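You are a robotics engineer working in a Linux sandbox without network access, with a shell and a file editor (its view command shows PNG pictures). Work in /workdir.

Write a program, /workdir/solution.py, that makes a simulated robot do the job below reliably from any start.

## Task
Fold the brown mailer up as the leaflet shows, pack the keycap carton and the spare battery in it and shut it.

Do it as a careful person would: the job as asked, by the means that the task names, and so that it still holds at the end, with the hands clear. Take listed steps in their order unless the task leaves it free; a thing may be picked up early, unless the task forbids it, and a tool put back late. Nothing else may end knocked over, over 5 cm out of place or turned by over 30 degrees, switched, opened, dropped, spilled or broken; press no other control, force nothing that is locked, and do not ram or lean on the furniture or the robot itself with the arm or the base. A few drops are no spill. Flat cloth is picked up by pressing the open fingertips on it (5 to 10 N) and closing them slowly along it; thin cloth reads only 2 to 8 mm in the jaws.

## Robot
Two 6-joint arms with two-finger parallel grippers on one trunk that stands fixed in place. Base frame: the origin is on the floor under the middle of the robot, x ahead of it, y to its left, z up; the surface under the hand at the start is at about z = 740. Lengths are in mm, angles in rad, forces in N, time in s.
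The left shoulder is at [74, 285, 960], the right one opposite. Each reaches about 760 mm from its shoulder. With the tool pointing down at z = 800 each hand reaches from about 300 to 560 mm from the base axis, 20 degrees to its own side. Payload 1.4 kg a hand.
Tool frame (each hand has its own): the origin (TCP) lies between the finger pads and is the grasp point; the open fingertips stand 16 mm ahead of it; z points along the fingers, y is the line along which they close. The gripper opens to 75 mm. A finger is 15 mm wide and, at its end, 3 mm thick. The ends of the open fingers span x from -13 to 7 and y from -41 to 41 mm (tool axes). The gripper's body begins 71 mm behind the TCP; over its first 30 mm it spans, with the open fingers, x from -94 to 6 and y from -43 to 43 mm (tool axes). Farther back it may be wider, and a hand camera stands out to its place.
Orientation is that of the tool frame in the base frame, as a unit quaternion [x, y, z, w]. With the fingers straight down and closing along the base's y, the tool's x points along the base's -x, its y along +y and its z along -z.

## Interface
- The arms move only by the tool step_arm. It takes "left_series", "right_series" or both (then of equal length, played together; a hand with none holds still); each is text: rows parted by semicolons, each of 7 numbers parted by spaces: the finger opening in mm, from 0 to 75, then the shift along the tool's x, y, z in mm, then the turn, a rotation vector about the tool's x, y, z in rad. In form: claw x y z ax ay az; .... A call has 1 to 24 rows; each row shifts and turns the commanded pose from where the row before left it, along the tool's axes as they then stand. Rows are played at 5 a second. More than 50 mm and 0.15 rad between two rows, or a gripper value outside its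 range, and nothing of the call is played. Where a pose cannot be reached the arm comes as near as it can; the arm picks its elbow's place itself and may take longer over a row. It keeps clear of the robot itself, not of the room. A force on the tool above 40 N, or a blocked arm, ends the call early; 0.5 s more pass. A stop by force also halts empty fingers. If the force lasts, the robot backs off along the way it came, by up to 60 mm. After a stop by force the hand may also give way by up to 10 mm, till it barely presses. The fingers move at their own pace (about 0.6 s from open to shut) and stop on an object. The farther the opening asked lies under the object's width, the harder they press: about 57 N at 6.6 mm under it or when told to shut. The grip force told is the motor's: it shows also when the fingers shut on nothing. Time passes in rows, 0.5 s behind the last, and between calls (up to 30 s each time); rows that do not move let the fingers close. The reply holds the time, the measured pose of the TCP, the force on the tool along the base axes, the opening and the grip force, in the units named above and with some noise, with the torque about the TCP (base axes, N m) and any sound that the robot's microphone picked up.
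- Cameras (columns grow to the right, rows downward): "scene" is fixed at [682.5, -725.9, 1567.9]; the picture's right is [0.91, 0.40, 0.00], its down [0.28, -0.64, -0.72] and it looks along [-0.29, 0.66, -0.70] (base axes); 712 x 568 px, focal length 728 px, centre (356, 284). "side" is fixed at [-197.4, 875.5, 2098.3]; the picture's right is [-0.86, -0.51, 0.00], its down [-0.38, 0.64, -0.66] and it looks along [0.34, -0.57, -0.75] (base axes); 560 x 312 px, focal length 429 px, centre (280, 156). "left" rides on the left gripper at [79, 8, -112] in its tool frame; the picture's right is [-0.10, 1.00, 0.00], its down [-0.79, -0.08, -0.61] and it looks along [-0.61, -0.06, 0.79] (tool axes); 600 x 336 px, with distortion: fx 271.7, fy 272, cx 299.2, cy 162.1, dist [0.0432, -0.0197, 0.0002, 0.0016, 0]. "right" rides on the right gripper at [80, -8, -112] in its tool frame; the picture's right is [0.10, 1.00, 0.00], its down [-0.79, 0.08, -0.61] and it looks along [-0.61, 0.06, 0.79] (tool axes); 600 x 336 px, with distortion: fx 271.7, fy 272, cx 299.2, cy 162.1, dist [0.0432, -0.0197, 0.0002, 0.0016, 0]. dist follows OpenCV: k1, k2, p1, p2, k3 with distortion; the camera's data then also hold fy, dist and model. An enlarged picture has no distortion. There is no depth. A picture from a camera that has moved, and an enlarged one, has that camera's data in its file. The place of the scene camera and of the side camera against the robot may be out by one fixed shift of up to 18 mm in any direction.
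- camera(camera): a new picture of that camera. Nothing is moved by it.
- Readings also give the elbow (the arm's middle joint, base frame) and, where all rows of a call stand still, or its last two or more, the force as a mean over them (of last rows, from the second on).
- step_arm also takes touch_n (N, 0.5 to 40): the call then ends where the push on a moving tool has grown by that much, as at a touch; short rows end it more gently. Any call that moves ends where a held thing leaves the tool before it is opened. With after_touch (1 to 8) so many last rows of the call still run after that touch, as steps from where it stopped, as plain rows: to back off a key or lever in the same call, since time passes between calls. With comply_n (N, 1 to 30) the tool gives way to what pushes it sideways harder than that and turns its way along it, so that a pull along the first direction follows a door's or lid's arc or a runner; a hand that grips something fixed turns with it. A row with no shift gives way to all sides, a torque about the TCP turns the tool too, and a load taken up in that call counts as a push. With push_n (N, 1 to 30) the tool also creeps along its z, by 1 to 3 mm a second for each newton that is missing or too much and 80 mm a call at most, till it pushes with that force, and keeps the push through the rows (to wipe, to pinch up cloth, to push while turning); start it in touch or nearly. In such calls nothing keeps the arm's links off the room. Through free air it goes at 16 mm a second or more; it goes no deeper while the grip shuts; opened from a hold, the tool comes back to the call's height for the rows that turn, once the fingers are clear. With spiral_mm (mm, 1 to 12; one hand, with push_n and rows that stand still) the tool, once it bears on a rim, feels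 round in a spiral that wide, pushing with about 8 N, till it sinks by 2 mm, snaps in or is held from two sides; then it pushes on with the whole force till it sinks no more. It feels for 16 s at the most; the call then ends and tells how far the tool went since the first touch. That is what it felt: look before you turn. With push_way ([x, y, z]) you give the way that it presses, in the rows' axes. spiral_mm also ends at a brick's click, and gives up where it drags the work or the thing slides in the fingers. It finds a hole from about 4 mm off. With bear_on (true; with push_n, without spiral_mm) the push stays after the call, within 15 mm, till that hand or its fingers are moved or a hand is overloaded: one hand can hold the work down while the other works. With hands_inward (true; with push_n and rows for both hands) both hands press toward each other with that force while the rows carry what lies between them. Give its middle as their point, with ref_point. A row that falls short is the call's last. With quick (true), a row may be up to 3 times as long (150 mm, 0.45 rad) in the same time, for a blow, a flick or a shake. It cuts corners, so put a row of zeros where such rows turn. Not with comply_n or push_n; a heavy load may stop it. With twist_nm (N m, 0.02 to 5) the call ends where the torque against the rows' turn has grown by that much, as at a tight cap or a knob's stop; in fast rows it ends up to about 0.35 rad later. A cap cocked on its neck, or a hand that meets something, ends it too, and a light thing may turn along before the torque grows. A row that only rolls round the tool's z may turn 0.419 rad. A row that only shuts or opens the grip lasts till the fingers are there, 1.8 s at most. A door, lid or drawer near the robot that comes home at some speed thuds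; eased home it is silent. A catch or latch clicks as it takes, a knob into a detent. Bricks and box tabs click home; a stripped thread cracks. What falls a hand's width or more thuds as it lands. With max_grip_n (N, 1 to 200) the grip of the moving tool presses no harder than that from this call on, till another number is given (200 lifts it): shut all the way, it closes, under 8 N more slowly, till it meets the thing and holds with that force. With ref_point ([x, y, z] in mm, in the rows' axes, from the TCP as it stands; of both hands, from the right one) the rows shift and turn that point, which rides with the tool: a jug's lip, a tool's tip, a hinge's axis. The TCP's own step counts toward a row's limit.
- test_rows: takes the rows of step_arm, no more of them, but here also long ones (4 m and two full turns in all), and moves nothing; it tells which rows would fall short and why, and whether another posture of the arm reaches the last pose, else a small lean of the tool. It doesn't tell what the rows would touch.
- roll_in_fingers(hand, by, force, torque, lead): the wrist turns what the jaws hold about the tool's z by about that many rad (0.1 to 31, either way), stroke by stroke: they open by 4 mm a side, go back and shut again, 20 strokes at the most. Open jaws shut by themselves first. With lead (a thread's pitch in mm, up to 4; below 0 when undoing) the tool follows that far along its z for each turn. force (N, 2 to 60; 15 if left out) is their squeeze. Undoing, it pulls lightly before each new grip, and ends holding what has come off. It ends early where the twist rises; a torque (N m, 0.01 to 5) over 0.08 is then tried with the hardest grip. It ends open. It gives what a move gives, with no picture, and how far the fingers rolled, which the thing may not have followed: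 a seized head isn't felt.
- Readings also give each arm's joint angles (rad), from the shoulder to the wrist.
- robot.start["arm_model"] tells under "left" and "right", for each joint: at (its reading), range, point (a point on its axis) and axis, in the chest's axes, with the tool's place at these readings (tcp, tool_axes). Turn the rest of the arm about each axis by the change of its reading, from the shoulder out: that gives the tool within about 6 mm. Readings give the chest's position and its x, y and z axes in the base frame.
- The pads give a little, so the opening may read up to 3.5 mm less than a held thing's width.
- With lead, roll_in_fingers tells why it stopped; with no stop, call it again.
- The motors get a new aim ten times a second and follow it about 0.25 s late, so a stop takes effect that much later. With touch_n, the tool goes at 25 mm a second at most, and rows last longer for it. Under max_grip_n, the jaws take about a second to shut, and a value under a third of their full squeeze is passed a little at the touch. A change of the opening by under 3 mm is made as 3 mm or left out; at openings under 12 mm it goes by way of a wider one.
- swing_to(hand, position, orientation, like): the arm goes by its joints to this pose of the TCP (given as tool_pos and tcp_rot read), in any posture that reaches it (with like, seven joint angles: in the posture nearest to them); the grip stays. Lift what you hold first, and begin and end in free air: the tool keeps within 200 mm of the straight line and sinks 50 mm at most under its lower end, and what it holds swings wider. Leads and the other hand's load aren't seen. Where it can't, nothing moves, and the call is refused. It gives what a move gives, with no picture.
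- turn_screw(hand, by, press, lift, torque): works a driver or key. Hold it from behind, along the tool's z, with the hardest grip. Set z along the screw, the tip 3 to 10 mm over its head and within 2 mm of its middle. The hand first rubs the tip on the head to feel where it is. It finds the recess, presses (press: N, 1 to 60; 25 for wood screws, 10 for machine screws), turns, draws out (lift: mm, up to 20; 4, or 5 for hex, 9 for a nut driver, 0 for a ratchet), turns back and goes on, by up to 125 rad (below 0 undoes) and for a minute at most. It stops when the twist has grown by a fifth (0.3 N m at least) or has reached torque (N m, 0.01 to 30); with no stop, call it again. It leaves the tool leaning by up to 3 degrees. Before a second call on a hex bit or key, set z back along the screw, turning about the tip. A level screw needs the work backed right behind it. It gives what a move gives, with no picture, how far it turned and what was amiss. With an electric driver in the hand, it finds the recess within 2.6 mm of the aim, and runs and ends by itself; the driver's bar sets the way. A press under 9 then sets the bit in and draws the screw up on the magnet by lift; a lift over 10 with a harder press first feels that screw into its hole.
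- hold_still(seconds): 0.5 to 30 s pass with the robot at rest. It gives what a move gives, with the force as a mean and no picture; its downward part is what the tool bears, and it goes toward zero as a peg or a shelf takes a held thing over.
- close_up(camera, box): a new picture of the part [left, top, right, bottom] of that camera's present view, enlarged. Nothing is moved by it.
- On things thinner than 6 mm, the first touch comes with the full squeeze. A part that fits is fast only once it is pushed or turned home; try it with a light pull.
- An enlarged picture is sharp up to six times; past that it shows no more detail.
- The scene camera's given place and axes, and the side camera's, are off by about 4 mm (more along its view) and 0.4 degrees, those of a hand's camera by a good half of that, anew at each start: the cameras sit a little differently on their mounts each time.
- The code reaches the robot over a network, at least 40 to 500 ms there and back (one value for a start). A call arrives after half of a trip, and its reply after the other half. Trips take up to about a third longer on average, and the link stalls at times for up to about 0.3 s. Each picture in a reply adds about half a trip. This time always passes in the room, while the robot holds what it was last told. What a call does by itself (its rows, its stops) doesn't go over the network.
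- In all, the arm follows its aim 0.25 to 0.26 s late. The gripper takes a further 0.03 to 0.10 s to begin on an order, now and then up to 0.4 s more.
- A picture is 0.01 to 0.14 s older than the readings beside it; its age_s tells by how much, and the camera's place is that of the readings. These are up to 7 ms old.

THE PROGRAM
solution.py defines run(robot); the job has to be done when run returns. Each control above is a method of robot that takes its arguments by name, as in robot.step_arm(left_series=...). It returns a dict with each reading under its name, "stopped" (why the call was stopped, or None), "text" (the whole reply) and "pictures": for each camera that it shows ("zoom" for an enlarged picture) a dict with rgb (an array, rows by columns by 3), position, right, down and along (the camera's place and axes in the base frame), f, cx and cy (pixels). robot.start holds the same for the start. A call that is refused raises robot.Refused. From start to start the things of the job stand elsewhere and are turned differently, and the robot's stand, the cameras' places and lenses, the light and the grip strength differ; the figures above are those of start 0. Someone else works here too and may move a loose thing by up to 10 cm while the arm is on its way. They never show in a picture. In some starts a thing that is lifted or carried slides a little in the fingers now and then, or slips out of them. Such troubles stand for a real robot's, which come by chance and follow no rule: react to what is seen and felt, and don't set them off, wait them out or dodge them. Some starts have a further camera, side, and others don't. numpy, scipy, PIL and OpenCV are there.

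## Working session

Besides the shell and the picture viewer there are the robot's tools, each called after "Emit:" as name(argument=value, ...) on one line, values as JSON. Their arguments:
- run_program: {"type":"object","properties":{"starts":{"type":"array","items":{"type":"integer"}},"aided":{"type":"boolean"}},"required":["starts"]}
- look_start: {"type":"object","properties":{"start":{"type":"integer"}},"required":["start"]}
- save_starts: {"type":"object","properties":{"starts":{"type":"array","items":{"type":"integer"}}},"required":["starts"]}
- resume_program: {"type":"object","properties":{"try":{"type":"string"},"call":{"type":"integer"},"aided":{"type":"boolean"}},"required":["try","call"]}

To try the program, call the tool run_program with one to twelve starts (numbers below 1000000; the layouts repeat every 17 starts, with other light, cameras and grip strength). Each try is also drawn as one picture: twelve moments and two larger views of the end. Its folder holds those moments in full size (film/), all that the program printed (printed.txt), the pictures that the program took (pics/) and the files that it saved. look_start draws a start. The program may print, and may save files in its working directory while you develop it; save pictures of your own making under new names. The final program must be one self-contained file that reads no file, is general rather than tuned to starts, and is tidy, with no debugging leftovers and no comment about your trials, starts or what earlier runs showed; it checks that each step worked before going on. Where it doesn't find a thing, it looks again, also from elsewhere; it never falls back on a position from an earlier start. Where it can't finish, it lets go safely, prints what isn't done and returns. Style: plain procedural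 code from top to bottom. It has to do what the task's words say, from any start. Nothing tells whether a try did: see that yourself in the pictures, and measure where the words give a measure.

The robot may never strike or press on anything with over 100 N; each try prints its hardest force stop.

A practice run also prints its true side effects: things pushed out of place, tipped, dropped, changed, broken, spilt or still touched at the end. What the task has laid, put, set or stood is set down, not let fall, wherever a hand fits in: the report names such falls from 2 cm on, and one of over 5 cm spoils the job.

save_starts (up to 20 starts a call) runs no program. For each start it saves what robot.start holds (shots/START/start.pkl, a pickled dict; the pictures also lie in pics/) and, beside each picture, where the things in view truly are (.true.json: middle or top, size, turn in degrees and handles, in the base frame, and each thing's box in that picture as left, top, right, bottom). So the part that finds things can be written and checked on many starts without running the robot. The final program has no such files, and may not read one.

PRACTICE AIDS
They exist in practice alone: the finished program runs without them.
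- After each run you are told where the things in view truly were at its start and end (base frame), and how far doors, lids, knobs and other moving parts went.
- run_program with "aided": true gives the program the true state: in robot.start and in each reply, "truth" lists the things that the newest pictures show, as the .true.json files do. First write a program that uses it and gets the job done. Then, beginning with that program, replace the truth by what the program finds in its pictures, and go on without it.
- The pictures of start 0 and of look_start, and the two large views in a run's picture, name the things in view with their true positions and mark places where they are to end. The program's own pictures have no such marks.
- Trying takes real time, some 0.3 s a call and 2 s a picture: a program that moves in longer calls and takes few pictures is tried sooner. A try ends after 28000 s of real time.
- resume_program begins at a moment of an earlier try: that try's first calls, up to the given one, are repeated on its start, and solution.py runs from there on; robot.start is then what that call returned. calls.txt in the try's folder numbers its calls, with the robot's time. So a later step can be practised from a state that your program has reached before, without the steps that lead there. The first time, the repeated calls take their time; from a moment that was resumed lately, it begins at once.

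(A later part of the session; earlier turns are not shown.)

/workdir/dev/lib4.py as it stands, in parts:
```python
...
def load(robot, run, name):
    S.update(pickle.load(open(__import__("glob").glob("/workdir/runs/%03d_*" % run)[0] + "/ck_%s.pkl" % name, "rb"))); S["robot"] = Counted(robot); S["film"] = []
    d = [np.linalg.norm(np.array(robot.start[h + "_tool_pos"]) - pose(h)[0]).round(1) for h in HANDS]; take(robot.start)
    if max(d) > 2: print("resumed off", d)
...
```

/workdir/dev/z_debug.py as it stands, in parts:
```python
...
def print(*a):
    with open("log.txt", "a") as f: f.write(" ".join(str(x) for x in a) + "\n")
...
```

```bash
cd /workdir; ls runs/069_start5 | head -30; cut -c1-230 runs/069_start5/log.txt | head -150
```

```text
calls.txt
ck_0.pkl
ck_125.pkl
ck_154.pkl
ck_180.pkl
ck_201.pkl
ck_225.pkl
ck_249.pkl
ck_27.pkl
ck_343.pkl
ck_384.pkl
ck_41.pkl
film
film.png
log.txt
looks.pkl
pics
printed.txt
solution.py
== survey #0 t0
 box [481.1   5.7 118.2] off [-13.9   0.7   0.2] joints [ 0.9 -0.2 -0.   2.1  1.6 -4.1] [ 0.2 -0.   0.1  1.7 -0.1 -2.7] items [515.7 231.7  72. ] [ 444.  -423.3   82. ]
== put_aside battery #27 t46
  item0 #29 locate:1165 battery [516.4 229.7  74. ] clar 0.70 err [ 1.3 -2.  -0.2] z 9 tilt 0 
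  item1 #37 locate:1165 battery [374. 330.   0.] clar 0.79 err [ 3.9 -1.7 -0.2] z 9 tilt 0 
 look2 #41 t76 do_job:1415 sh0.69 0.4s box [481   6 118] moved [0 0 0] err [-0.1  0.4 -0. ]
== slide_mailer  17 #41 t76
 look3 #48 t88 slide_mailer:879 sh0.71 0.4s box [452 -22 118] moved [13 12  0] err [-0.5  0.1  0.1]
 look4 #55 t100 slide_mailer:879 sh0.73 0.4s box [431  -8 143] moved [ 18   2 -12] err [0.  0.2 0. ]
 look5 #62 t114 slide_mailer:879 sh0.72 0.4s box [414  -1 163] moved [ 18   4 -10] err [-0.3  0.9  0.2]
 look6 #69 t127 slide_mailer:879 sh0.74 2.2s box [405   3 183] moved [ 31  11 -14] err [ 0.1 -0.4 -0.3]
 look7 #76 t143 slide_mailer:879 sh0.76 0.4s box [387   1 199] moved [ 25  13 -11] err [-0.2  1.1  0.1]
 look8 #83 t156 slide_mailer:879 sh0.72 0.4s box [368 -11 222] moved [ 22  15 -10] err [-0.8 -0.   0. ]
 look9 #90 t169 slide_mailer:879 sh0.73 0.4s box [352 -24 237] moved [11 12 -7] err [ 0.8  0.7 -0.4]
 look10 #97 t181 slide_mailer:879 sh0.74 2.0s box [371 -49 247] moved [ 36   7 -18] err [0.1 0.8 0. ]
 look11 #104 t195 slide_mailer:879 sh0.73 1.9s box [368 -54 251] moved [ 30   6 -14] err [ 0.3 -0.7  0.1]
 look12 #111 t209 slide_mailer:879 sh0.60 0.4s box [362 -55 254] moved [ 24   5 -11] err [-3.2 -2.1  0.3]
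 look13 #118 t221 slide_mailer:879 sh0.77 0.4s box [361 -54 254] moved [ 23   6 -11] err [-1.1 -0.4  0. ]
 look14 #125 t232 slide_mailer:879 sh0.74 0.4s box [359 -54 255] moved [ 21   6 -10] err [-0.4 -0.4 -0.1]
== achieve fold the front wall R #125 t232
  peek15 #127 raise_front:940 box [0 0] +0 | H -124 29 101 (1 -1 -2) W 129 -18 148 (-0.4 0.8 -2.6) g0
  peek16 #130 raise_front:943 box [0 0] +0 | H -14 36 3 (1 1 -17) W 53 -93 41 (-0.1 0.7 -1.4) g61
  peek17 #132 catch_edge:927 box [0 0] +0 | H -14 36 3 (1 1 -17) W 57 -123 0 (-0.2 0.8 -1.3) g61
  peek18 #134 catch_edge:929 box [0 0] +0 | H -12 38 3 (0 -4 -16) W 59 -115 2 (-0.7 8.9 -2.5) g62
  peek19 #136 catch_edge:932 box [2 4] +3 front=3 | H -13 40 3 (0 -4 -17) W 64 -109 -1 (-2.1 8.3 -4.6) g62
  peek20 #138 catch_edge:933 box [2 4] +3 | H -13 40 3 (0 -4 -17) W 64 -107 -2 (-2.1 7.5 -3.0) g62
  peek21 #140 raise_front:945 box [2 4] +3 front=46 | H -13 41 3 (0 -4 -17) W 67 -90 46 (-2.1 6.7 -2.5) g62
 look22 #141 t259 raise_front:948 sh0.38 0.1s box [358 -55 256] moved [-1 -1  1] err [-4.1  1.5 -2.4] front=46
  peek23 #143 raise_front:962 box [2 4] +3 front=95 | H -14 39 4 (1 -3 -17) W 59 -45 52 (-2.2 5.6 -4.9) g40
  peek24 #145 raise_front:963 box [2 4] +3 Rfe=-17 front=143 Lfe=-17 | H -14 39 4 (1 -2 -17) W 61 -6 35 (-2.6 7.6 -12.0) g34
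  peek25 #148 raise_front:965 box [1 5] +3 Rfe=-11 front=86 Lfe=-11 | H -15 39 4 (1 0 -17) W 64 -71 102 (-2.5 1.3 -4.8) g34
  peek26 #150 raise_front:966 box [1 5] +3 | H -14 39 93 (0 -0 -2) W 150 -18 124 (-2.0 1.5 -4.9) g34
 look27 #154 t290 achieve:1401 sh0.56 0.7s box [363 -57 258] moved [ 5 -2  2] err [-0.5 -0.7  0. ] Rfe=-11(+11)! front=86 Lfe=-11(+10)!
== achieve fold the back wall R #154 t290
  peek28 #157 raise_back:994 box [-1 -1] -0 front=74 | H -4 -14 7 (1 1 -18) W 174 121 110 (-0.2 0.2 -0.4) g0
  peek29 #159 raise_back:996 box [-1 -1] -0 | H -4 -15 6 (1 1 -18) W 100 211 1 (-0.7 0.1 -1.2) g62
  peek30 #161 raise_back:997 box [-1 -1] -0 | H -5 -13 7 (2 3 -18) W 96 208 2 (-2.0 -4.1 -2.1) g62
  peek31 #163 raise_back:998 box [-1 -1] -0 lid=14 back=23 Rwing=10 | H -5 -13 7 (2 3 -18) W 96 183 82 (-1.8 -5.2 -1.2) g62
  peek32 #165 raise_back:999 box [-1 -1] -0 lid=-1 back=5 Rwing=-0 | H -4 -15 6 (1 1 -18) W 110 214 42 (-0.1 0.5 -0.7) g62
 look33 #166 t315 raise_back:1001 sh0.72 0.1s box [363 -56 258] moved [0 1 0] err [ 0.8  0.6 -0.2] back=5 front=74(+12)!
  peek34 #168 raise_back:1008 box [-1 -1] -0 | H -4 -15 6 (1 1 -18) W 88 214 5 (-1.5 -2.7 -3.4) g0
   #170 the left forearm leant on something, up to 4 N
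  peek35 #171 raise_back:1010 box [-1 -1] -0 Lbe=-20 lid=-42 Rbe=-20 back=145 | H -4 -15 6 (1 1 -18) W 66 7 42 (-3.3 -6.0 -13.9) g0
   #172 the left forearm leant on something, up to 4 N
   #173 the left forearm leant on something, up to 12 N
  peek36 #174 raise_back:1012 box [ 0 -2] -0 Lbe=-28 lid=-44 Rbe=-28 back=147 | H -4 -15 6 (1 1 -18) W 182 -11 109 (-0.2 0.6 -1.7) g0
   #175 the left forearm leant on something, up to 12 N
  peek37 #176 raise_back:1014 box [ 1 10] +3 Lbe=-14 lid=-22 back=84 front=71 | H -62 -3 90 (0 1 -1) W 182 -12 109 (-0.1 0.7 -1.7) g0
 look38 #180 t355 achieve:1401 sh0.49 1.2s box [373 -60 261] moved [10 -4  3] err [ 1.2  0.7 -0.2] Lbe=-14(+13)! lid=-22(+6) Rbe=-14(+13)!
== slide_mailer  6 #180 t355
 look39 #187 t368 slide_mailer:879 sh0.20 2.2s box [380 -24 265] moved [  2 -24  -5] err [ 1.2  0.8 -0.4] lid=-22(+7)
 look40 #194 t381 slide_mailer:879 sh0.21 2.3s box [378 -11 267] moved [  0 -11  -3] err [ 0.2 -0.  -0.7] lid=-22(+7)
 look41 #201 t394 slide_mailer:879 sh0.32 2.2s box [379  -7 268] moved [ 1 -7 -2] err [ 0.7 -0.3  0.1]
== achieve fold the ears R #201 t394
  peek42 #204 fold_ears:1033 box [ 0 -1] -0 back=76 | H -42 -3 5 (1 1 -17) W 191 31 45 (-0.7 -0.0 -1.1) g0
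  peek43 #206 fold_ears:1037 box [ 0 -1] -0 | H -42 -3 5 (1 1 -17) W 121 86 13 (-0.3 -0.0 -0.8) g0
  peek44 #208 fold_ears:1038 box [ 0 -1] -0 Rbe=165 back=67 | H -42 -3 5 (1 1 -17) W 51 49 27 (-3.1 3.6 -2.6) g0
  peek45 #211 fold_ears:1040 box [ 0 -1] -0 Rbe=97 | H -42 -3 5 (1 1 -17) W 168 11 55 (-1.9 1.1 -2.2) g0
  peek46 #213 fold_ears:1037 box [ 0 -1] -0 | H -42 -3 5 (1 1 -17) W 119 -91 11 (0.4 0.9 0.6) g0
  peek47 #215 fold_ears:1038 box [ 0 -1] -0 Rfe=172 front=72 | H -42 -3 5 (1 1 -17) W 50 -49 24 (-1.4 -0.7 -1.8) g0
  peek48 #218 fold_ears:1040 box [ 0 -1] -0 Rfe=101 | H -42 -3 5 (1 1 -18) W 167 -13 59 (-0.4 0.2 -0.8) g0
  peek49 #221 fold_ears:1043 box [ 0 -1] -0 | H -46 -5 91 (-0 0 -0) W 171 -9 110 (-0.5 1.1 -2.1) g0
 look50 #225 t448 achieve:1401 sh0.70 1.6s box [378  -5 268] moved [0 2 0] err [0.2 1.5 0.2] Rfe=101 Rbe=97
== achieve fold the ears L #225 t448
  peek51 #228 fold_ears:1033 box [-2  0] -0 | H -42 -1 7 (1 1 -19) W 193 28 43 (-1.2 0.0 -1.6) g0
  peek52 #230 fold_ears:1037 box [-2  0] -0 | H -42 -1 7 (1 1 -19) W 122 87 5 (-0.1 -0.5 -0.5) g0
  peek53 #232 fold_ears:1038 box [-2  0] -0 Lbe=159 back=64 | H -42 -1 7 (1 1 -19) W 55 49 24 (-3.3 3.2 -3.3) g0
  peek54 #235 fold_ears:1040 box [-2  0] -0 Lbe=94 | H -42 -1 7 (1 1 -19) W 170 16 60 (-2.2 1.1 -2.0) g0
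  peek55 #237 fold_ears:1037 box [-2  0] -0 | H -42 -1 7 (1 1 -19) W 122 -96 10 (-2.3 0.7 -2.6) g0
  peek56 #239 fold_ears:1038 box [-2  0] -0 front=70 Lfe=172 | H -42 -1 7 (1 1 -19) W 52 -51 23 (-1.9 -1.0 -1.9) g0
  peek57 #242 fold_ears:1040 box [-2  0] -0 Lfe=101 | H -42 -1 7 (1 1 -19) W 169 -13 55 (-1.6 0.5 -1.6) g0
  peek58 #245 fold_ears:1043 box [-2  0] -0 | H -47 -0 95 (1 1 -2) W 173 -12 108 (-0.3 0.7 -1.6) g0
 look59 #249 t501 achieve:1401 sh0.72 1.5s box [378  -7 268] moved [ 0 -2  0] err [ 0.1 -0.8  0.1] Lbe=94 Lfe=101
== achieve lock the side wall R #249 t501
  peek60 #252 straighten_walls:1058 box [-1  0] -0 | H -28 0 5 (1 1 -18) W 102 176 96 (-0.5 0.4 -1.4) g0
  peek61 #254 straighten_walls:1059 box [-1  0] -0 lid=-19 back=85 | H -28 0 5 (1 1 -18) W 193 131 110 (-0.5 0.4 -1.2) g0
  peek62 #256 straighten_walls:1062 box [-1  0] -0 | H -28 0 5 (1 0 -18) W 59 -87 40 (-2.9 1.8 -5.2) g0
  peek63 #258 straighten_walls:1063 box [-1  0] -0 front=87 | H -28 0 5 (1 0 -18) W 140 -93 44 (-2.9 2.2 -6.8) g0
  peek64 #260 straighten_walls:1065 box [-1  0] -0 | H -28 0 5 (1 0 -18) W 202 -29 99 (-1.3 1.2 -3.9) g0
  peek65 #262 lift_side_flap:1070 box [0 0] -0 | H -28 0 5 (1 0 -18) W 226 -7 44 (-0.1 0.3 -1.9) g62
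  peek66 #264 catch_edge:927 box [0 0] -0 | H -28 0 5 (1 0 -18) W 227 -11 1 (-0.9 0.5 -4.2) g62
  peek67 #266 catch_edge:929 box [-1  0] +1 | H -26 3 8 (5 1 -19) W 215 -7 2 (-6.3 0.4 -4.2) g63
  peek68 #268 catch_edge:932 box [-1  0] -0 Router=2 | H -26 3 8 (5 1 -19) W 214 -6 2 (-7.2 2.2 -7.1) g62
  peek69 #270 catch_edge:933 box [-1  0] -0 | H -26 3 8 (5 1 -19) W 212 -6 2 (-6.3 1.7 -4.6) g62
  peek70 #272 lift_side_flap:1072 box [-1  0] -0 Rinner=11 Rtop=12 Router=44 | H -26 3 8 (4 1 -18) W 160 -8 104 (-1.8 1.0 -1.4) g62
 look71 #273 t548 lift_side_flap:1075 sh0.65 0.1s box [378  -7 268] moved [0 0 0] err [ 0.4 -1.   0.2] Router=44
  peek72 #275 lift_side_flap:1078 box [-1  0] -0 Rinner=6 Rtop=7 Router=81 | H -28 3 7 (3 1 -19) W 100 -7 124 (-1.9 1.1 -1.3) g62
  peek73 #277 lift_side_flap:1079 box [-1  0] -0 Rinner=1 Rtop=1 Router=39 | H -27 3 7 (3 1 -19) W 186 -7 116 (-0.7 1.5 -2.6) g62
  peek74 #279 roll_side_wall:1100 box [-1  0] -0 | H -27 3 7 (3 1 -19) W 187 3 38 (-0.9 1.1 -1.8) g0
  peek75 #281 roll_side_wall:1101 box [-1  0] -0 Rinner=3 Rtop=4 Router=90 | H -27 3 7 (3 1 -19) W 87 7 111 (-2.4 1.8 -3.5) g0
  peek76 #283 roll_side_wall:1102 box [-1  0] -0 Rinner=13 Rtop=88 Router=88 | H -27 3 7 (3 1 -19) W 43 1 62 (-0.2 1.5 -4.7) g64
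  peek77 #285 roll_side_wall:1103 box [-1  0] -0 Rinner=54 Rtop=95 Router=90 Rfe=94 Rbe=94 | H -27 3 7 (3 1 -19) W 57 5 29 (-3.7 2.3 -6.0) g31
  peek78 #287 lock_side_wall:1113 box [-1  0] +1 Rinner=110 Rtop=70 Rfe=90 Rbe=90 | H -27 3 7 (3 1 -19) W 84 7 18 (-1.5 3.3 -7.1) g9
  peek79 #289 lock_side_wall:1114 box [0 0] -0 | H -27 3 7 (3 1 -19) W 84 8 17 (-0.7 2.2 -5.2) g9
  peek80 #291 lock_side_wall:1115 box [0 1] +1 Rinner=108 Rtop=72 | H -27 3 7 (3 1 -19) W 82 -31 71 (-0.7 10.5 -20.9) g8
  peek81 #293 lock_side_wall:1116 box [0 1] +1 Rinner=106 Rtop=74 | H -28 1 6 (1 0 -18) W 86 2 90 (0.1 0.4 0.5) g30
 look82 #298 t589 achieve:1401 sh0.58 1.5s box [380  -7 269] moved [2 0 1] err [ 1.3  0.1 -0.3] Rinner=105(-13)! Rtop=74(+21)! Router=90 lid=-20(-3) Rfe=90(-3) Rbe=90(-6)
  peek83 #301 roll_side_wall:1100 box [ 0 -1] +0 | H -25 1 6 (1 1 -18) W 118 7 103 (-2.0 1.9 -3.6) g0
  peek84 #303 roll_side_wall:1101 box [ 0 -1] +0 | H -25 1 6 (1 1 -18) W 84 7 112 (-1.3 1.4 -3.3) g0
  peek85 #305 roll_side_wall:1102 box [ 0 -1] +0 | H -25 1 6 (1 1 -18) W 51 -9 50 (0.0 0.8 -1.0) g61
  peek86 #307 roll_side_wall:1103 box [ 0 -1] +0 Rinner=103 Rtop=76 | H -25 1 6 (1 1 -18) W 57 -1 23 (-2.8 2.3 -3.8) g32
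  peek87 #309 lock_side_wall:1113 box [ 0 -1] +0 | H -25 1 6 (1 1 -18) W 85 2 11 (-0.6 2.5 -3.1) g9
  peek88 #311 lock_side_wall:1114 box [ 0 -1] +0 Rtop=78 | H -25 1 6 (1 1 -18) W 84 4 10 (0.3 1.4 -1.1) g9
   #312 stopped in row 5 (right hand): the held thing left the tool; the commanded pose is now the measured one
  peek89 #314 lock_side_wall:1115 box [1 2] +2 Rinner=101 | H -24 3 6 (0 0 -16) W 82 -30 64 (-0.1 7.4 -17.7) g8
  peek90 #316 lock_side_wall:1116 box [1 2] +2 | H -24 2 6 (0 0 -16) W 84 0 89 (0.1 -0.5 0.5) g29
 look91 #321 t634 achieve:1401 sh0.59 1.4s box [383  -8 271] moved [ 3 -1  2] err [ 0.8  0.2 -0.5] Rinner=100(-4) Rtop=79(+11)! Router=90(-9)! lid=-20(-6) Rfe=90(-6) Rbe=89(-6)
  peek92 #324 roll_side_wall:1100 box [ 0 -1] +1 | H -29 -3 5 (1 1 -16) W 120 2 100 (-0.1 -0.2 0.7) g0
  peek93 #326 roll_side_wall:1101 box [ 0 -1] +1 | H -29 -3 5 (1 1 -16) W 83 4 110 (0.6 -0.7 0.9) g0
  peek94 #328 roll_side_wall:1102 box [ 1 -1] +1 | H -29 -3 5 (1 1 -16) W 52 -11 49 (0.1 -0.2 0.5) g61
  peek95 #330 roll_side_wall:1103 box [ 1 -1] +1 | H -29 -3 5 (1 1 -16) W 58 -2 20 (-2.5 0.6 -0.7) g32
   #331 heard: click, click
  peek96 #332 lock_side_wall:1113 box [ 1 -1] +1 | H -29 -3 5 (1 0 -17) W 85 1 9 (-0.9 1.6 -2.7) g8
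  peek97 #334 lock_side_wall:1114 box [ 1 -1] +1 back=88 | H -29 -3 5 (1 0 -16) W 85 2 9 (0.0 0.7 -0.8) g10
  peek98 #336 lock_side_wall:1115 box [ 1 -1] +1 Rtop=81 | H -29 -3 5 (1 0 -16) W 82 -26 63 (0.4 4.5 -14.8) g9
  peek99 #338 lock_side_wall:1116 box [1 0] +1 Rinner=99 | H -29 -3 5 (1 0 -16) W 86 -1 89 (0.1 -0.3 0.4) g29
 look100 #343 t676 achieve:1401 sh0.57 1.3s box [382  -9 271] moved [-1 -1  0] err [-1.   0.4 -0.5] Rinner=99(-13)! Rtop=81(+20)! Router=90 lid=-20(-4) Rfe=90(-7) Rbe=90(-5)
== achieve lock the side wall L #343 t676
  peek101 #346 straighten_walls:1065 box [0 1] +0 | H -25 1 8 (1 1 -17) W 201 -35 97 (0.8 -0.5 4.1) g0
  peek102 #348 lift_side_flap:1070 box [0 1] +0 | H -25 1 8 (1 1 -17) W 229 -11 43 (-0.6 0.4 1.3) g62
  peek103 #350 catch_edge:927 box [0 1] +0 | H -25 1 8 (1 1 -17) W 228 -13 -0 (-1.1 0.2 0.5) g62
  peek104 #352 catch_edge:929 box [0 1] +0 | H -22 2 9 (4 1 -18) W 214 -12 0 (-6.2 0.6 -1.3) g62
  peek105 #354 catch_edge:932 box [0 1] +0 Louter=2 | H -22 2 9 (4 1 -18) W 214 -11 1 (-6.9 0.7 -3.1) g62
  peek106 #356 catch_edge:933 box [0 1] +0 | H -22 2 9 (4 1 -18) W 212 -11 -0 (-6.3 0.8 -2.4) g62
  peek107 #358 lift_side_flap:1072 box [0 1] +0 Linner=11 Ltop=12 Louter=42 | H -22 2 9 (4 1 -18) W 162 -13 101 (-2.3 -0.1 1.2) g62
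 look108 #359 t705 lift_side_flap:1075 sh0.50 0.1s box [382  -9 271] moved [0 0 0] err [-0.7 -0.1 -0.5] Rfe=90(-7) Rbe=90(-5) Louter=42
  peek109 #361 lift_side_flap:1078 box [0 1] +0 Linner=6 Ltop=10 Louter=80 | H -25 2 8 (2 1 -18) W 98 -11 118 (-0.6 -1.1 3.5) g62
  peek110 #363 lift_side_flap:1079 box [0 1] +0 Linner=1 Ltop=4 Louter=38 | H -25 2 8 (2 1 -18) W 187 -11 112 (-0.1 -0.4 2.1) g62
  peek111 #365 roll_side_wall:1100 box [0 1] +0 | H -25 2 8 (2 1 -18) W 189 -1 36 (0.9 -1.0 3.6) g0
  peek112 #367 roll_side_wall:1101 box [0 1] +0 Linner=3 Ltop=6 Louter=88 | H -25 2 8 (2 1 -18) W 87 3 104 (0.6 -1.3 3.7) g0
  peek113 #369 roll_side_wall:1102 box [0 1] +0 Linner=15 Ltop=92 Louter=86 front=88 | H -25 2 8 (2 1 -18) W 42 -2 57 (1.0 -0.4 -0.5) g61
  peek114 #371 roll_side_wall:1103 box [0 1] +0 Linner=53 Ltop=99 Louter=90 front=90 Lfe=95 | H -25 2 8 (2 1 -18) W 56 2 24 (-3.2 0.8 -2.5) g31
  peek115 #373 lock_side_wall:1113 box [0 1] +0 Lbe=90 Linner=112 Ltop=68 Lfe=90 | H -25 2 8 (2 1 -18) W 83 4 11 (-0.8 0.9 -2.7) g8
  peek116 #375 lock_side_wall:1114 box [0 1] +0 Linner=103 Ltop=78 | H -25 2 8 (2 1 -18) W 83 5 11 (-0.5 0.6 -2.1) g10
   #376 heard: click, click
  peek117 #377 lock_side_wall:1115 box [0 1] +0 Linner=100 Ltop=81 | H -25 2 8 (2 1 -18) W 80 -31 61 (-0.2 6.6 -16.7) g10
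  peek118 #379 lock_side_wall:1116 box [0 1] +0 back=89 | H -24 1 8 (1 1 -18) W 87 -2 82 (0.1 -1.2 3.4) g30
 look119 #384 t748 achieve:1401 sh0.58 1.2s box [383  -9 271] moved [1 0 0] err [-0.7  0.2 -0.5] Rfe=90(-6) Rbe=90(-5) Linner=98(-8) Ltop=81(+14)! Louter=90
== pack battery #384 t748
  item120 #386 locate:1165 battery [374.  330.7   0. ] clar 0.77 err [ 3.9 -1.  -0.2] z 9 tilt 0 
   #391 stopped in row 1 (left hand): the held thing left the tool; the commanded pose is now the measured one
Not finished: stopped in row 1 (left hand): the held thing left the tool; the commanded pose is now the measured one
  peek121 #394 end box [0 1] +0 | H -123 -17 148 (0 0 0) W 334 -6 48 (0.0 0.0 0.0) g14
done t765 calls 394 real 926
```

```bash
cd /workdir; python3 - <<'E'
import pickle
f=open('runs/069_start5/looks.pkl','rb'); R=[]
while True:
    try: R.append(pickle.load(f))
    except EOFError: break
for n,t in R[-1]['truth'].items(): print(n, {k:v for k,v in t.items() if k not in('name','box')})
E
grep -n "^def " dev/steps.py; tail -20 runs/069_start5/printed.txt | cut -c1-600
```

```text
brown mailer {'centre': [398.0, -10.0, 741.0], 'size': [176.0, 108.0, 3.0], 'yaw': -89.0, 'tilt': 0, 'foot_top_z': [740.0, 743.0], 'n': 394}
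keycap carton {'centre': [457.0, -424.0, 748.0], 'size': [95.0, 50.0, 17.0], 'yaw': -98.0, 'tilt': 0, 'foot_top_z': [740.0, 757.0], 'n': 394}
brown mailer inside {'top': [402.0, -10.0, 743.0], 'size': [132.0, 81.0], 'yaw': -89.0, 'n': 394}
spare battery {'centre': [383.0, 336.0, 749.0], 'size': [70.0, 38.0, 18.0], 'yaw': 166.0, 'tilt': 0, 'foot_top_z': [740.0, 758.0], 'n': 394}
brown mailer right inner wall {'centre': [399.0, -91.0, 774.0], 'handles': [[399.0, -91.0, 751.0]], 'moves': 'turns', 'axis': [-1.0, -0.01, 0.0], 'pivot': [399.0, -92.0, 804.0], 'now': 98.6, 'shut_open': [90.0, 0.0], 'n': 394}
brown mailer left lid wing {'centre': [470.0, 91.0, 852.0], 'handles': [[473.0, 112.0, 862.0]], 'moves': 'turns', 'axis': [0.35, 0.0, 0.93], 'pivot': [469.0, 68.0, 850.0], 'now': 0.2, 'shut_open': [90.0, 0.0], 'n': 384}
brown mailer right wall top {'centre': [399.0, -95.0, 803.0], 'moves': 'turns', 'axis': [-1.0, -0.01, 0.0], 'pivot': [399.0, -98.0, 803.0], 'now': 80.7, 'shut_open': [90.0, 0.0], 'n': 394}
brown mailer tuck flap {'centre': [499.0, -8.0, 925.0], 'handles': [[507.0, -8.0, 943.0]], 'moves': 'turns', 'axis': [0.01, -1.0, 0.0], 'pivot': [489.0, -9.0, 900.0], 'now': -1.0, 'shut_open': [90.0, 0.0], 'n': 394}
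brown mailer right outer wall {'centre': [399.0, -98.0, 772.0], 'moves': 'turns', 'axis': [-1.0, -0.01, 0.0], 'pivot': [399.0, -98.0, 741.0], 'now': 89.6, 'shut_open': [90.0, 0.0], 'n': 394}
brown mailer left back ear {'centre': [427.0, 76.0, 771.0], 'handles': [[409.0, 76.0, 767.0]], 'moves': 'turns', 'axis': [0.01, 0.0, 1.0], 'pivot': [451.0, 76.0, 773.0], 'now': 89.5, 'shut_open': [90.0, 0.0], 'n': 384}
brown mailer lid {'centre': [471.0, -9.0, 852.0], 'moves': 'turns', 'axis': [0.01, -1.0, 0.0], 'pivot': [452.0, -9.0, 802.0], 'now': -20.0, 'shut_open': [90.0, 0.0], 'n': 394}
brown mailer right front ear {'centre': [369.0, -95.0, 770.0], 'handles': [[387.0, -95.0, 766.0]], 'moves': 'turns', 'axis': [0.01, 0.0, 1.0], 'pivot': [345.0, -95.0, 773.0], 'now': 89.5, 'shut_open': [90.0, 0.0], 'n': 394}
brown mailer right back ear {'centre': [429.0, -94.0, 771.0], 'handles': [[411.0, -95.0, 767.0]], 'moves': 'turns', 'axis': [-0.01, 0.0, -1.0], 'pivot': [453.0, -94.0, 773.0], 'now': 89.5, 'shut_open': [90.0, 0.0], 'n': 394}
brown mailer left inner wall {'centre': [396.0, 72.0, 774.0], 'handles': [[396.0, 71.0, 751.0]], 'moves': 'turns', 'axis': [1.0, 0.01, 0.0], 'pivot': [396.0, 72.0, 804.0], 'now': 98.4, 'shut_open': [90.0, 0.0], 'n': 394}
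brown mailer left wall top {'centre': [396.0, 75.0, 803.0], 'moves': 'turns', 'axis': [1.0, 0.01, 0.0], 'pivot': [396.0, 79.0, 803.0], 'now': 80.8, 'shut_open': [90.0, 0.0], 'n': 394}
brown mailer back wall {'centre': [452.0, -9.0, 772.0], 'moves': 'turns', 'axis': [0.01, -1.0, 0.0], 'pivot': [451.0, -9.0, 741.0], 'now': 89.2, 'shut_open': [90.0, 0.0], 'n': 394}
test card {'centre': [130.0, 590.0, 850.0], 'size': [105.0, 74.0, 0.0], 'yaw': 3.0, 'tilt': 0, 'foot_top_z': [850.0, 850.0], 'n': 7}
brown mailer right lid wing {'centre': [472.0, -108.0, 852.0], 'handles': [[476.0, -130.0, 862.0]], 'moves': 'turns', 'axis': [-0.35, 0.0, -0.93], 'pivot': [471.0, -86.0, 850.0], 'now': 0.3, 'shut_open': [90.0, 0.0], 'n': 394}
brown mailer left outer wall {'centre': [396.0, 79.0, 772.0], 'moves': 'turns', 'axis': [1.0, 0.01, 0.0], 'pivot': [396.0, 79.0, 741.0], 'now': 89.6, 'shut_open': [90.0, 0.0], 'n': 384}
brown mailer front wall {'centre': [344.0, -10.0, 772.0], 'moves': 'turns', 'axis': [-0.01, 1.0, 0.0], 'pivot': [344.0, -10.0, 741.0], 'now': 90.5, 'shut_open': [90.0, 0.0], 'n': 394}
brown mailer left front ear {'centre': [366.0, 75.0, 770.0], 'handles': [[385.0, 75.0, 766.0]], 'moves': 'turns', 'axis': [-0.01, 0.0, -1.0], 'pivot': [343.0, 74.0, 773.0], 'now': 89.7, 'shut_open': [90.0, 0.0], 'n': 384}
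1:def hold(p, R, f=15, above=50):
4:def edge_lift(E, n, R, g, f):
7:def arc(hinge, out, R, g, toward, pad=True):
12:def pad(n, back, rock, yaw):
16:def front_wall(test=0):
36:def back_wall():
58:def box_pose(): return S["bp"][:2].copy(), np.degrees(np.arctan2(S["bR"][1, 0], S["bR"][0, 0]))
59:def drag(c, yaw, f=6):
74:def ang(n): return S["ang"].get(n if n in PANELS else n + "RL"[S["side"] < 0], 0)
75:def model():
77:def ear(wall, rows, secs):
92:def ears(secs=4):
98:def walls_in():
114:def flap_up():
129:def roll_in():
145:def seat():
152:def world(p, R, g=None, at=TIP, F=ZERO, **k): return dict(p=np.array(p, float), R=R, g=g, at=at, F=np.array(F, float), **k)
153:def pick(c, yaw, width, back):
161:def place(x, y, R, z, width):
168:def wing(L=68, peak=156, secs=3):
190:def wings(sides=(1, -1), **k):
197:def V(beta, psi, r, sr, mt=.2, ml=.18, up=0, gap=0, dy=0, fy=0, L=55, **k):
203:def tuck_fold(L=48, peak=97):
217:def shut():
```

```bash
cd /workdir; sed -n '58,73p;129,167p' dev/steps.py | cut -c1-260; grep -l "seat" runs/0[3-6]*/log.txt 2>/dev/null | tail -12; sed -n 41,60p runs/069_start5/calls.txt | cut -c1-200
```

```text
def box_pose(): return S["bp"][:2].copy(), np.degrees(np.arctan2(S["bR"][1, 0], S["bR"][0, 0]))
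def drag(c, yaw, f=6):
    S["side"] = 1; pts = np.array([[-170, -15, 2.], [170, -15, 2.]]); Rs = [ori(180, -20, 0), ori(0, 20, 0)]
    W = lambda dz, f=0, **k: [way(p + dz * UP, R, 0, F=-f * UP, **k) for p, R in zip(pts, Rs)]
    both = lambda P: move(left=[p[0] for p in P], right=[p[1] for p in P])
    jmove(left=W(60)[0], right=W(60)[1])
    for attempt in range(3):
        c0, y0 = box_pose()
        if np.linalg.norm(c - c0) < 6 and abs(yaw - y0) < 2: break
        P = [W(10), W(0, mm=5), W(0, f)]; N = int(max(3, np.linalg.norm(c - c0) / 12 + abs(yaw - y0) / 4))
        for k in range(1, N + 1):
            set_box(c0 + (np.array(c) - c0) * k / N, y0 + (yaw - y0) * k / N); w = W(0, n=1)
            for i in (0, 1): w[i]["F"] = unit(w[i]["p"] - P[-1][i]["p"]) * .4 * (f + .5) - f * UP
            P.append(w)
        both(P + [[dict(w, n=2) for w in P[-1]], W(0, f), W(0), W(30)]); truth("dragged", ("right",))
    both([W(60)])
def roll_in():
    K = lambda f, n=4: way(PH, RH, F=[f, 0, -16], n=n)
    def T(x, z, lx, g=0, F=(0, 0), **k):
        R = ori(-90, lx, -25); return way([x, 4, z], R, g, face(R, -X_, g / 2), [F[0], 0, F[1]], pad=1, **k)
    def O(a, r, lx, f):
        c, s = cs(a); return T(88.3 + r * c + 4 * s, 1.5 + r * s - 4 * c, lx, 0, (-f * s, f * c))
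    def I(phi, lx, g, F, r=45):
        c, s = cs(phi); return T(88.3 - 6.8 * min(1, phi / 150) - r * s + 2 * c, 62.5 + r * c + 2 * s, lx, g, F)
    a = ang("outer")
    move(work=[O(a - 22, 135, 28, 0), O(a - 14, 105, 28, 0)])
    expect(outer=88); move(mm=12, work=[O(a, 105, 28, 1), O(70, 105, 25, 1.6), O(90, 106, 22, 2)]); truth("outer 90", upd=False)
    expect(outer=90, top=30, inner=15); move(mm=10, work=[I(20, 18, 12, (-3.3, -1.2)), I(45, 14, 45, (-2.5, -2.5))]); truth("roll 45", upd=False)
    expect(top=55, inner=35); move(mm=10, work=[I(65, 12, 64, (-1.5, -3.2)), I(90, 12, 62, (0, -3.5))]); truth("roll 90", upd=False)
    expect(top=70, inner=50); move(mm=8, work=[I(105, 11, 56, (-1, -3.4)), I(120, 10, 50, (-1.5, -3))]); truth("roll 120", upd=False)
    expect(top=80, inner=70); move(mm=8, work=[I(135, 9, 42, (-2, -2.5)), I(150, 8, 32, (-2.5, -2))]); truth("roll 150", upd=False)
    seat()
def seat():
    K = lambda f, n=4: way(PH, RH, F=[f, 0, -16], n=n)
    R = ori(-90, 1, -25); C = lambda g, x=85, z=8.5, **k: way([x, 4, z], R, g, **k)
    expect(top=90, inner=90); move(mm=5, work=[C(31, 75, 10, F=[-2, 0, -1]), C(0, n=4), C(0, n=5)]); truth("pinched", upd=False); print("width", S["r"][hand("work") + "_grip_width"])
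    R1 = ori(-90, 0, -43); palm = np.array([6, 0, -56.]); Pm = lambda z, f, g=9, **k: way([85, -20, z], R1, g, palm, -f * UP, **k)
    move(work=[C(9, n=4)]); move(work=[Pm(72, 0, mm=7), Pm(64, 4, n=3), Pm(64, 15, n=6), Pm(64, 15, n=2)]); truth("seated", upd=False)
    move(hold=[K(0, 6)], work=[Pm(66, 0, n=6), Pm(66, 0, 30, n=2), way([85, 0, 90], R, 30), way([170, -10, 100], ori(-45, 20, -15), 0)]); truth("up")
def world(p, R, g=None, at=TIP, F=ZERO, **k): return dict(p=np.array(p, float), R=R, g=g, at=at, F=np.array(F, float), **k)
def pick(c, yaw, width, back):
    h = hand("work"); c = np.array([c[0], c[1], 740.]); best = []
    for e in (hdir(yaw), -hdir(yaw)):
        R = tilt(down(e), e, back); q, err = reach(h, world(c, R)); best.append((abs(q[5]) + err, R))
    R = min(best, key=lambda b: b[0])[1]; z = 5 + 6.5 * np.sin(np.radians(back))
    move(work=[world(S["bp"] + axes() @ [170, -10, 130], *fk(h, S["q"][h])[1:])]); jmove(work=world(c + 90 * UP, R, min(75, width + 24))); truth("over", upd=False)
    move(work=[world(c + 30 * UP, R), world(c + z * UP, R, mm=8)]); move(opts=dict(max_grip_n=20), work=[world(c + z * UP, R, 0, n=7)]); print("held", S["r"][h + "_grip_width"], S["r"][h + "_gripper_force"])
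    move(work=[world(c + 25 * UP, R, mm=8), world(c + 110 * UP, R)]); return z
def place(x, y, R, z, width):
    jmove(work=way([170, -20, 115], R)); move(work=[way([x, y - 8, 105], R), way([x, y, 60], R, mm=15), way([x, y, z + 3], R, mm=8)]); truth("down", upd=False)
    move(opts=dict(max_grip_n=200), work=[way([x, y, z + 3], R, width + 5, n=4)]); move(work=[way([x, y, 40], R, mm=10), way([x, y - 8, 100], R), way([170, -20, 115], R)])
    T = truth("placed", ("work", "scene"))
    for n in ("spare battery", "keycap carton"):
        if n in T: print(n, S["bR"].T @ (np.array(T[n]["centre"]) + [*BIAS[:2], 0] - S["bp"]), T[n]["yaw"] - box_pose()[1], T[n].get("tilt"))
PC = np.array([-6, -8, 19.]); RC = ori(180, -30, -16)
41 77.6 s close_up
42 79.9 s step_arm
43 82.0 s step_arm
44 85.7 s step_arm
45 87.6 s step_arm
46 88.0 s camera
47 88.6 s camera
48 89.2 s close_up
49 91.6 s step_arm
50 93.7 s step_arm
51 98.4 s step_arm
52 100.4 s step_arm
53 100.9 s camera
54 101.4 s camera
55 102.1 s close_up
56 104.7 s step_arm
57 107.0 s step_arm
58 111.6 s step_arm
59 113.8 s step_arm
60 114.1 s camera
```

```bash
cd /workdir; for f in $(grep -l "dragged" runs/0*/printed.txt runs/0*/log.txt 2>/dev/null | tail -4); do echo $f; grep -h "dragged" $f | cut -c1-250 | head -4; done; for f in $(grep -l "seated" runs/0*/printed.txt runs/0*/log.txt 2>/dev/null | tail -5); do echo $f; grep -h -A1 -E "pinched|seated" $f | cut -c1-330 | head -12; done
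```

```text
runs/026_start0/printed.txt
[dragged t=45] box [ 19. -12.   2.] yaw -89 tilt 0 LBE=-7 RBE=-7 RLW=1 | L [-185.1   -6.    52.3] [-1.1  0.3  1. ] R [152.9  -5.3  51.7] [-0.5  0.1 -1.6]
runs/027_start0/printed.txt
[dragged t=45] box [ 24. -17.   1.] yaw -89 tilt 0 LBE=-5 RBE=-5 RLW=1 | L [-189.2   -0.5   52.1] [-1.4  0.1  1.4] R [147.7   0.4  52. ] [-0.4 -0.2 -0.9]
runs/038_start0/printed.txt
[dragged t=8 #3] box [12  9  1] +1  | H -180 -20 33 (-1 0 -0) W 159 -25 32 (-0.1 -0.6 1.2)
[dragged t=11 #5] box [7 6 1] +1  | H -173 -17 32 (-1 -0 1) W 165 -23 32 (-0.2 -0.2 -0.7)
[dragged t=15 #7] box [4 4 1] +0  | H -171 -19 33 (-1 -0 1) W 166 -18 33 (-0.2 -0.3 -0.4)
runs/047_start0/printed.txt
[dragged t=179 #61] box [20 -7  0] +0 bearL=-11 fearL=-6 bearR=-11 fearR=-6 wingR=1 | H -185 -7 32 (-1 0 0 |3|) W 152 -7 33 (-0.5 -0.3 -1.2)
[dragged t=183 #63] box [ 8 -2  1] -1 bearL=-11 fearL=-6 bearR=-11 fearR=-6 wingR=1 | H -174 -19 31 (-1 0 1 |3|) W 164 -13 33 (-0.4 -0.1 -0.9)
[dragged t=186 #65] box [ 6 -1  1] -1 bearL=-11 fearL=-6 bearR=-11 fearR=-6 wingR=1 | H -171 -17 32 (-1 0 2 |3|) W 167 -12 33 (-0.3 -0.1 -0.8)
runs/059_start0/printed.txt
[pinched t=423 #248] box [0 0 0] +0 bearL=90 fearL=90 innerL=109 topL=71 | H -31 -4 4 (2 1 -19 |22|) W 87 9 16 (-1.7 1.3 -5.4)
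width 8.4
--
[seated t=430 #251] box [0 1 0] -1 back=89 innerL=98 topL=82 | H -31 -4 4 (2 1 -19 |21|) W 89 17 6 (0.1 5.4 -16.1)
[up t=435 #253] box [0 1 0] -1 innerL=97 outerL=90 | H -33 -4 4 (1 1 -20 |22|) W 169 -14 98 (0.6 -0.4 1.6)
```

```bash
cd /workdir; grep -H -E "top[LR]=(8[5-9]|9[01])" runs/0[3-6]*/printed.txt | grep -E "inner[LR]=(8[89]|9[0-5])" | cut -c1-260 | tail -12; grep -H -E "seat|palm" runs/05*/printed.txt | cut -c1-260 | tail -20
```

```text
runs/056_start0/printed.txt:[f12 t=376 #211] box [1 1 0] +0 innerR=90 topR=91 | H -29 -3 3 (2 -0 -17 |20|) W 85 29 16 (-0.1 7.9 -15.4)
runs/064_start0/printed.txt:[shut t=585 #368] box [ 18 -55   0] -16 innerR=91 topR=88 | H -200 -9 119 (-1 -1 1 |4|) W 53 -41 29 (-0.7 -0.2 -3.4)
runs/059_start0/printed.txt:[seated t=430 #251] box [0 1 0] -1 back=89 innerL=98 topL=82 | H -31 -4 4 (2 1 -19 |21|) W 89 17 6 (0.1 5.4 -16.1)
```

```bash
cd /workdir; cut -c1-200 runs/056_start0/printed.txt | tail -25; tail -25 runs/056_start0/solution.py | cut -c1-260; grep -E "top[LR]=" runs/05[7-9]_start0/printed.txt runs/06[0-6]_start0/printed.txt | cut -c1-200 | tail -20
```

```text
[cage t=368 #201] box [0 0 0] +0  | H -30 -4 3 (2 -0 -17 |22|) W 83 6 22 (0.1 0.4 -1.4)
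   w 8.8 24.8 [90.0, 70.3, 109.7]
[leant t=370 #204] box [1 0 0] +0 innerR=108 topR=72 | H -29 -4 3 (2 -0 -17 |20|) W 84 30 20 (0.2 2.8 -1.8)
   w 9.2 5.9 [90.3, 72.0, 108.1]
[f2 t=372 #206] box [1 0 0] +0 innerR=107 topR=73 | H -29 -4 3 (2 -0 -17 |20|) W 85 30 19 (0.1 3.7 -4.5)
   w 9.2 5.9 [90.3, 73.1, 107.0]
  #207 TEXT heard: click, click
[f6 t=374 #208] box [1 1 0] +0 back=87 front=88 innerR=99 topR=81 | H -29 -3 3 (2 -0 -17 |20|) W 85 30 17 (-0.3 6.6 -10.0)
   w 9.4 6.3 [90.4, 81.1, 99.3]
[f12 t=376 #211] box [1 1 0] +0 innerR=90 topR=91 | H -29 -3 3 (2 -0 -17 |20|) W 85 29 16 (-0.1 7.9 -15.4)
   w 9.4 7.4 [90.4, 90.8, 89.6]
[up t=380 #213] box [1 1 0] +0 topR=90 | H -29 -4 3 (2 -0 -17 |21|) W 85 -0 98 (0.2 -0.4 1.4)
   w 30.4 0.0 [89.5, 89.7, 89.6]
    def O(a, r, lx, f):
        c, s = cs(a); return T(88.3 + r * c + 4 * s, 1.5 + r * s - 4 * c, lx, 0, (-f * s, f * c))
    def I(phi, lx, g, F, r=45):
        c, s = cs(phi); return T(88.3 - 6.8 * min(1, phi / 150) - r * s + 2 * c, 62.5 + r * c + 2 * s, lx, g, F)
    a = ang("outer")
    move(work=[O(a - 22, 135, 28, 0), O(a - 14, 105, 28, 0)])
    expect(outer=88); move(mm=12, work=[O(a, 105, 28, 1), O(70, 105, 25, 1.6), O(90, 106, 22, 2)]); truth("outer 90", ("work", "scene"), upd=False)
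    expect(outer=90, top=30, inner=15); move(mm=10, work=[I(20, 18, 12, (-3.3, -1.2)), I(45, 14, 45, (-2.5, -2.5))]); truth("roll 45", ("work", "scene"), upd=False)
    expect(top=55, inner=35); move(mm=10, work=[I(65, 12, 64, (-1.5, -3.2)), I(90, 12, 62, (0, -3.5))]); truth("roll 90", ("work", "scene"), upd=False)
    expect(top=70, inner=50); move(mm=8, work=[I(105, 11, 56, (-1, -3.4)), I(120, 10, 50, (-1.5, -3))]); truth("roll 120", ("work", "scene"), upd=False)
    expect(top=80, inner=70); move(mm=8, work=[I(135, 9, 42, (-2, -2.5)), I(150, 8, 32, (-2.5, -2))]); truth("roll 150", ("work", "scene"), upd=False)
    expect(top=90, inner=90); move(mm=4, opts=dict(max_grip_n=25), work=[I(165, 5, 21, (-3, -1.5)), I(180, 2, 9, (-3, -1.5)), dict(I(180, 2, 9, (-3, -1.5)), n=4)]); truth("roll 180", ("work", "scene"), upd=False)
    move(work=[T(75, 20, 0, 22, n=4)]); truth("let go", ("work", "scene"), upd=False)
def seq():
    def T(y, z, ly, g=0, f=0, lx=0, **k): return way([85, y, z], ori(-90, lx, ly), g, TIP, [0, 0, -f], **k)
    def Pm(z, f, g=9, **k): return way([85, -33, z], ori(-90, 0, -50), g, np.array([6, 0, -71.]), [0, 0, -f], **k)
    def rd(tag, c=("work",)): truth(tag, c, upd=False); print("   w", S["r"][hand("work") + "_grip_width"], S["r"][hand("work") + "_gripper_force"], [round(S["ang"][k], 1) for k in ("outerR", "topR", "innerR")])
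    move(work=[T(4, 19, -25, 9, n=5)]); rd("cage")
    move(work=[T(20, 22, -38, 9, mm=6), T(38, 24, -50, 9, mm=6)]); rd("leant", ("work", "scene"))
    for z, f in ((72, 2), (66, 6), (65, 12), (64, 18), (64, 24)):
        move(work=[Pm(z, f, n=5)]); rd("f%d" % f, ("work", "scene") if f == 12 else ("work",))
        if S["ang"]["topR"] > 84: break
    move(work=[Pm(66, 0, n=6), Pm(66, 0, 30, n=3), T(20, 60, -40, 30), T(0, 100, -25, 30)]); rd("up")
def main(robot):
    load(robot, 52, 199); seq()
runs/058_start0/printed.txt:[flap 30 t=400 #227] box [0 0 0] +0 innerL=13 outerL=18 topL=14 | H -29 -5 5 (4 1 -18 |22|) W 194 -7 57 (-2.6 -0.3 1.1)
runs/058_start0/printed.txt:[flap 85 t=404 #231] box [0 0 0] +0 innerL=6 outerL=82 topL=8 | H -32 -4 5 (2 1 -19 |21|) W 65 5 120 (-1.0 -0.4 1.2)
runs/058_start0/printed.txt:[flap rest t=408 #235] box [0 0 0] +0 innerL=1 topL=2 | H -31 -4 5 (2 1 -19 |21|) W 213 -1 128 (1.4 -0.9 3.0)
runs/058_start0/printed.txt:[outer 90 t=413 #238] box [0 0 0] +0 innerL=4 outerL=91 topL=6 | H -31 -4 5 (2 1 -19 |21|) W 83 6 108 (0.7 -0.9 3.5)
runs/058_start0/printed.txt:[roll 45 t=415 #240] box [0 0 0] +0 innerL=14 topL=41 | H -31 -5 5 (2 1 -19 |21|) W 67 5 92 (-0.4 -0.2 -0.8)
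runs/058_start0/printed.txt:[roll 90 t=417 #242] box [0 0 0] +0 outerL=84 topL=92 | H -31 -5 5 (2 1 -19 |21|) W 72 3 52 (1.1 -1.0 0.2)
runs/058_start0/printed.txt:[roll 120 t=418 #244] box [0 0 0] +0 front=91 bearL=101 fearL=115 innerL=36 outerL=91 topL=79 | H -31 -4 5 (2 1 -19 |21|) W 65 3 43 (-2.0 1.5 -6.5)
runs/058_start0/printed.txt:[roll 150 t=420 #246] box [0 0 0] +0 bearL=94 fearL=96 innerL=54 topL=96 | H -31 -5 4 (2 1 -19 |22|) W 73 6 24 (-3.4 0.6 -3.4)
runs/058_start0/printed.txt:[pinched t=423 #248] box [0 0 0] +0 back=88 bearL=89 fearL=89 innerL=74 outerL=89 topL=90 | H -31 -5 4 (2 1 -19 |22|) W 81 7 23 (0.9 1.2 -3.1)
runs/058_start0/printed.txt:[halt t=427 #252] box [1 4 0] -2 innerL=100 outerL=90 topL=80 | H -28 -4 7 (3 1 -20 |4|) W 88 14 17 (-0.5 8.8 -21.9)
runs/059_start0/printed.txt:[pinched t=423 #248] box [0 0 0] +0 bearL=90 fearL=90 innerL=109 topL=71 | H -31 -4 4 (2 1 -19 |22|) W 87 9 16 (-1.7 1.3 -5.4)
runs/059_start0/printed.txt:[seated t=430 #251] box [0 1 0] -1 back=89 innerL=98 topL=82 | H -31 -4 4 (2 1 -19 |21|) W 89 17 6 (0.1 5.4 -16.1)
runs/064_start0/printed.txt:[shut t=585 #368] box [ 18 -55   0] -16 innerR=91 topR=88 | H -200 -9 119 (-1 -1 1 |4|) W 53 -41 29 (-0.7 -0.2 -3.4)
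```

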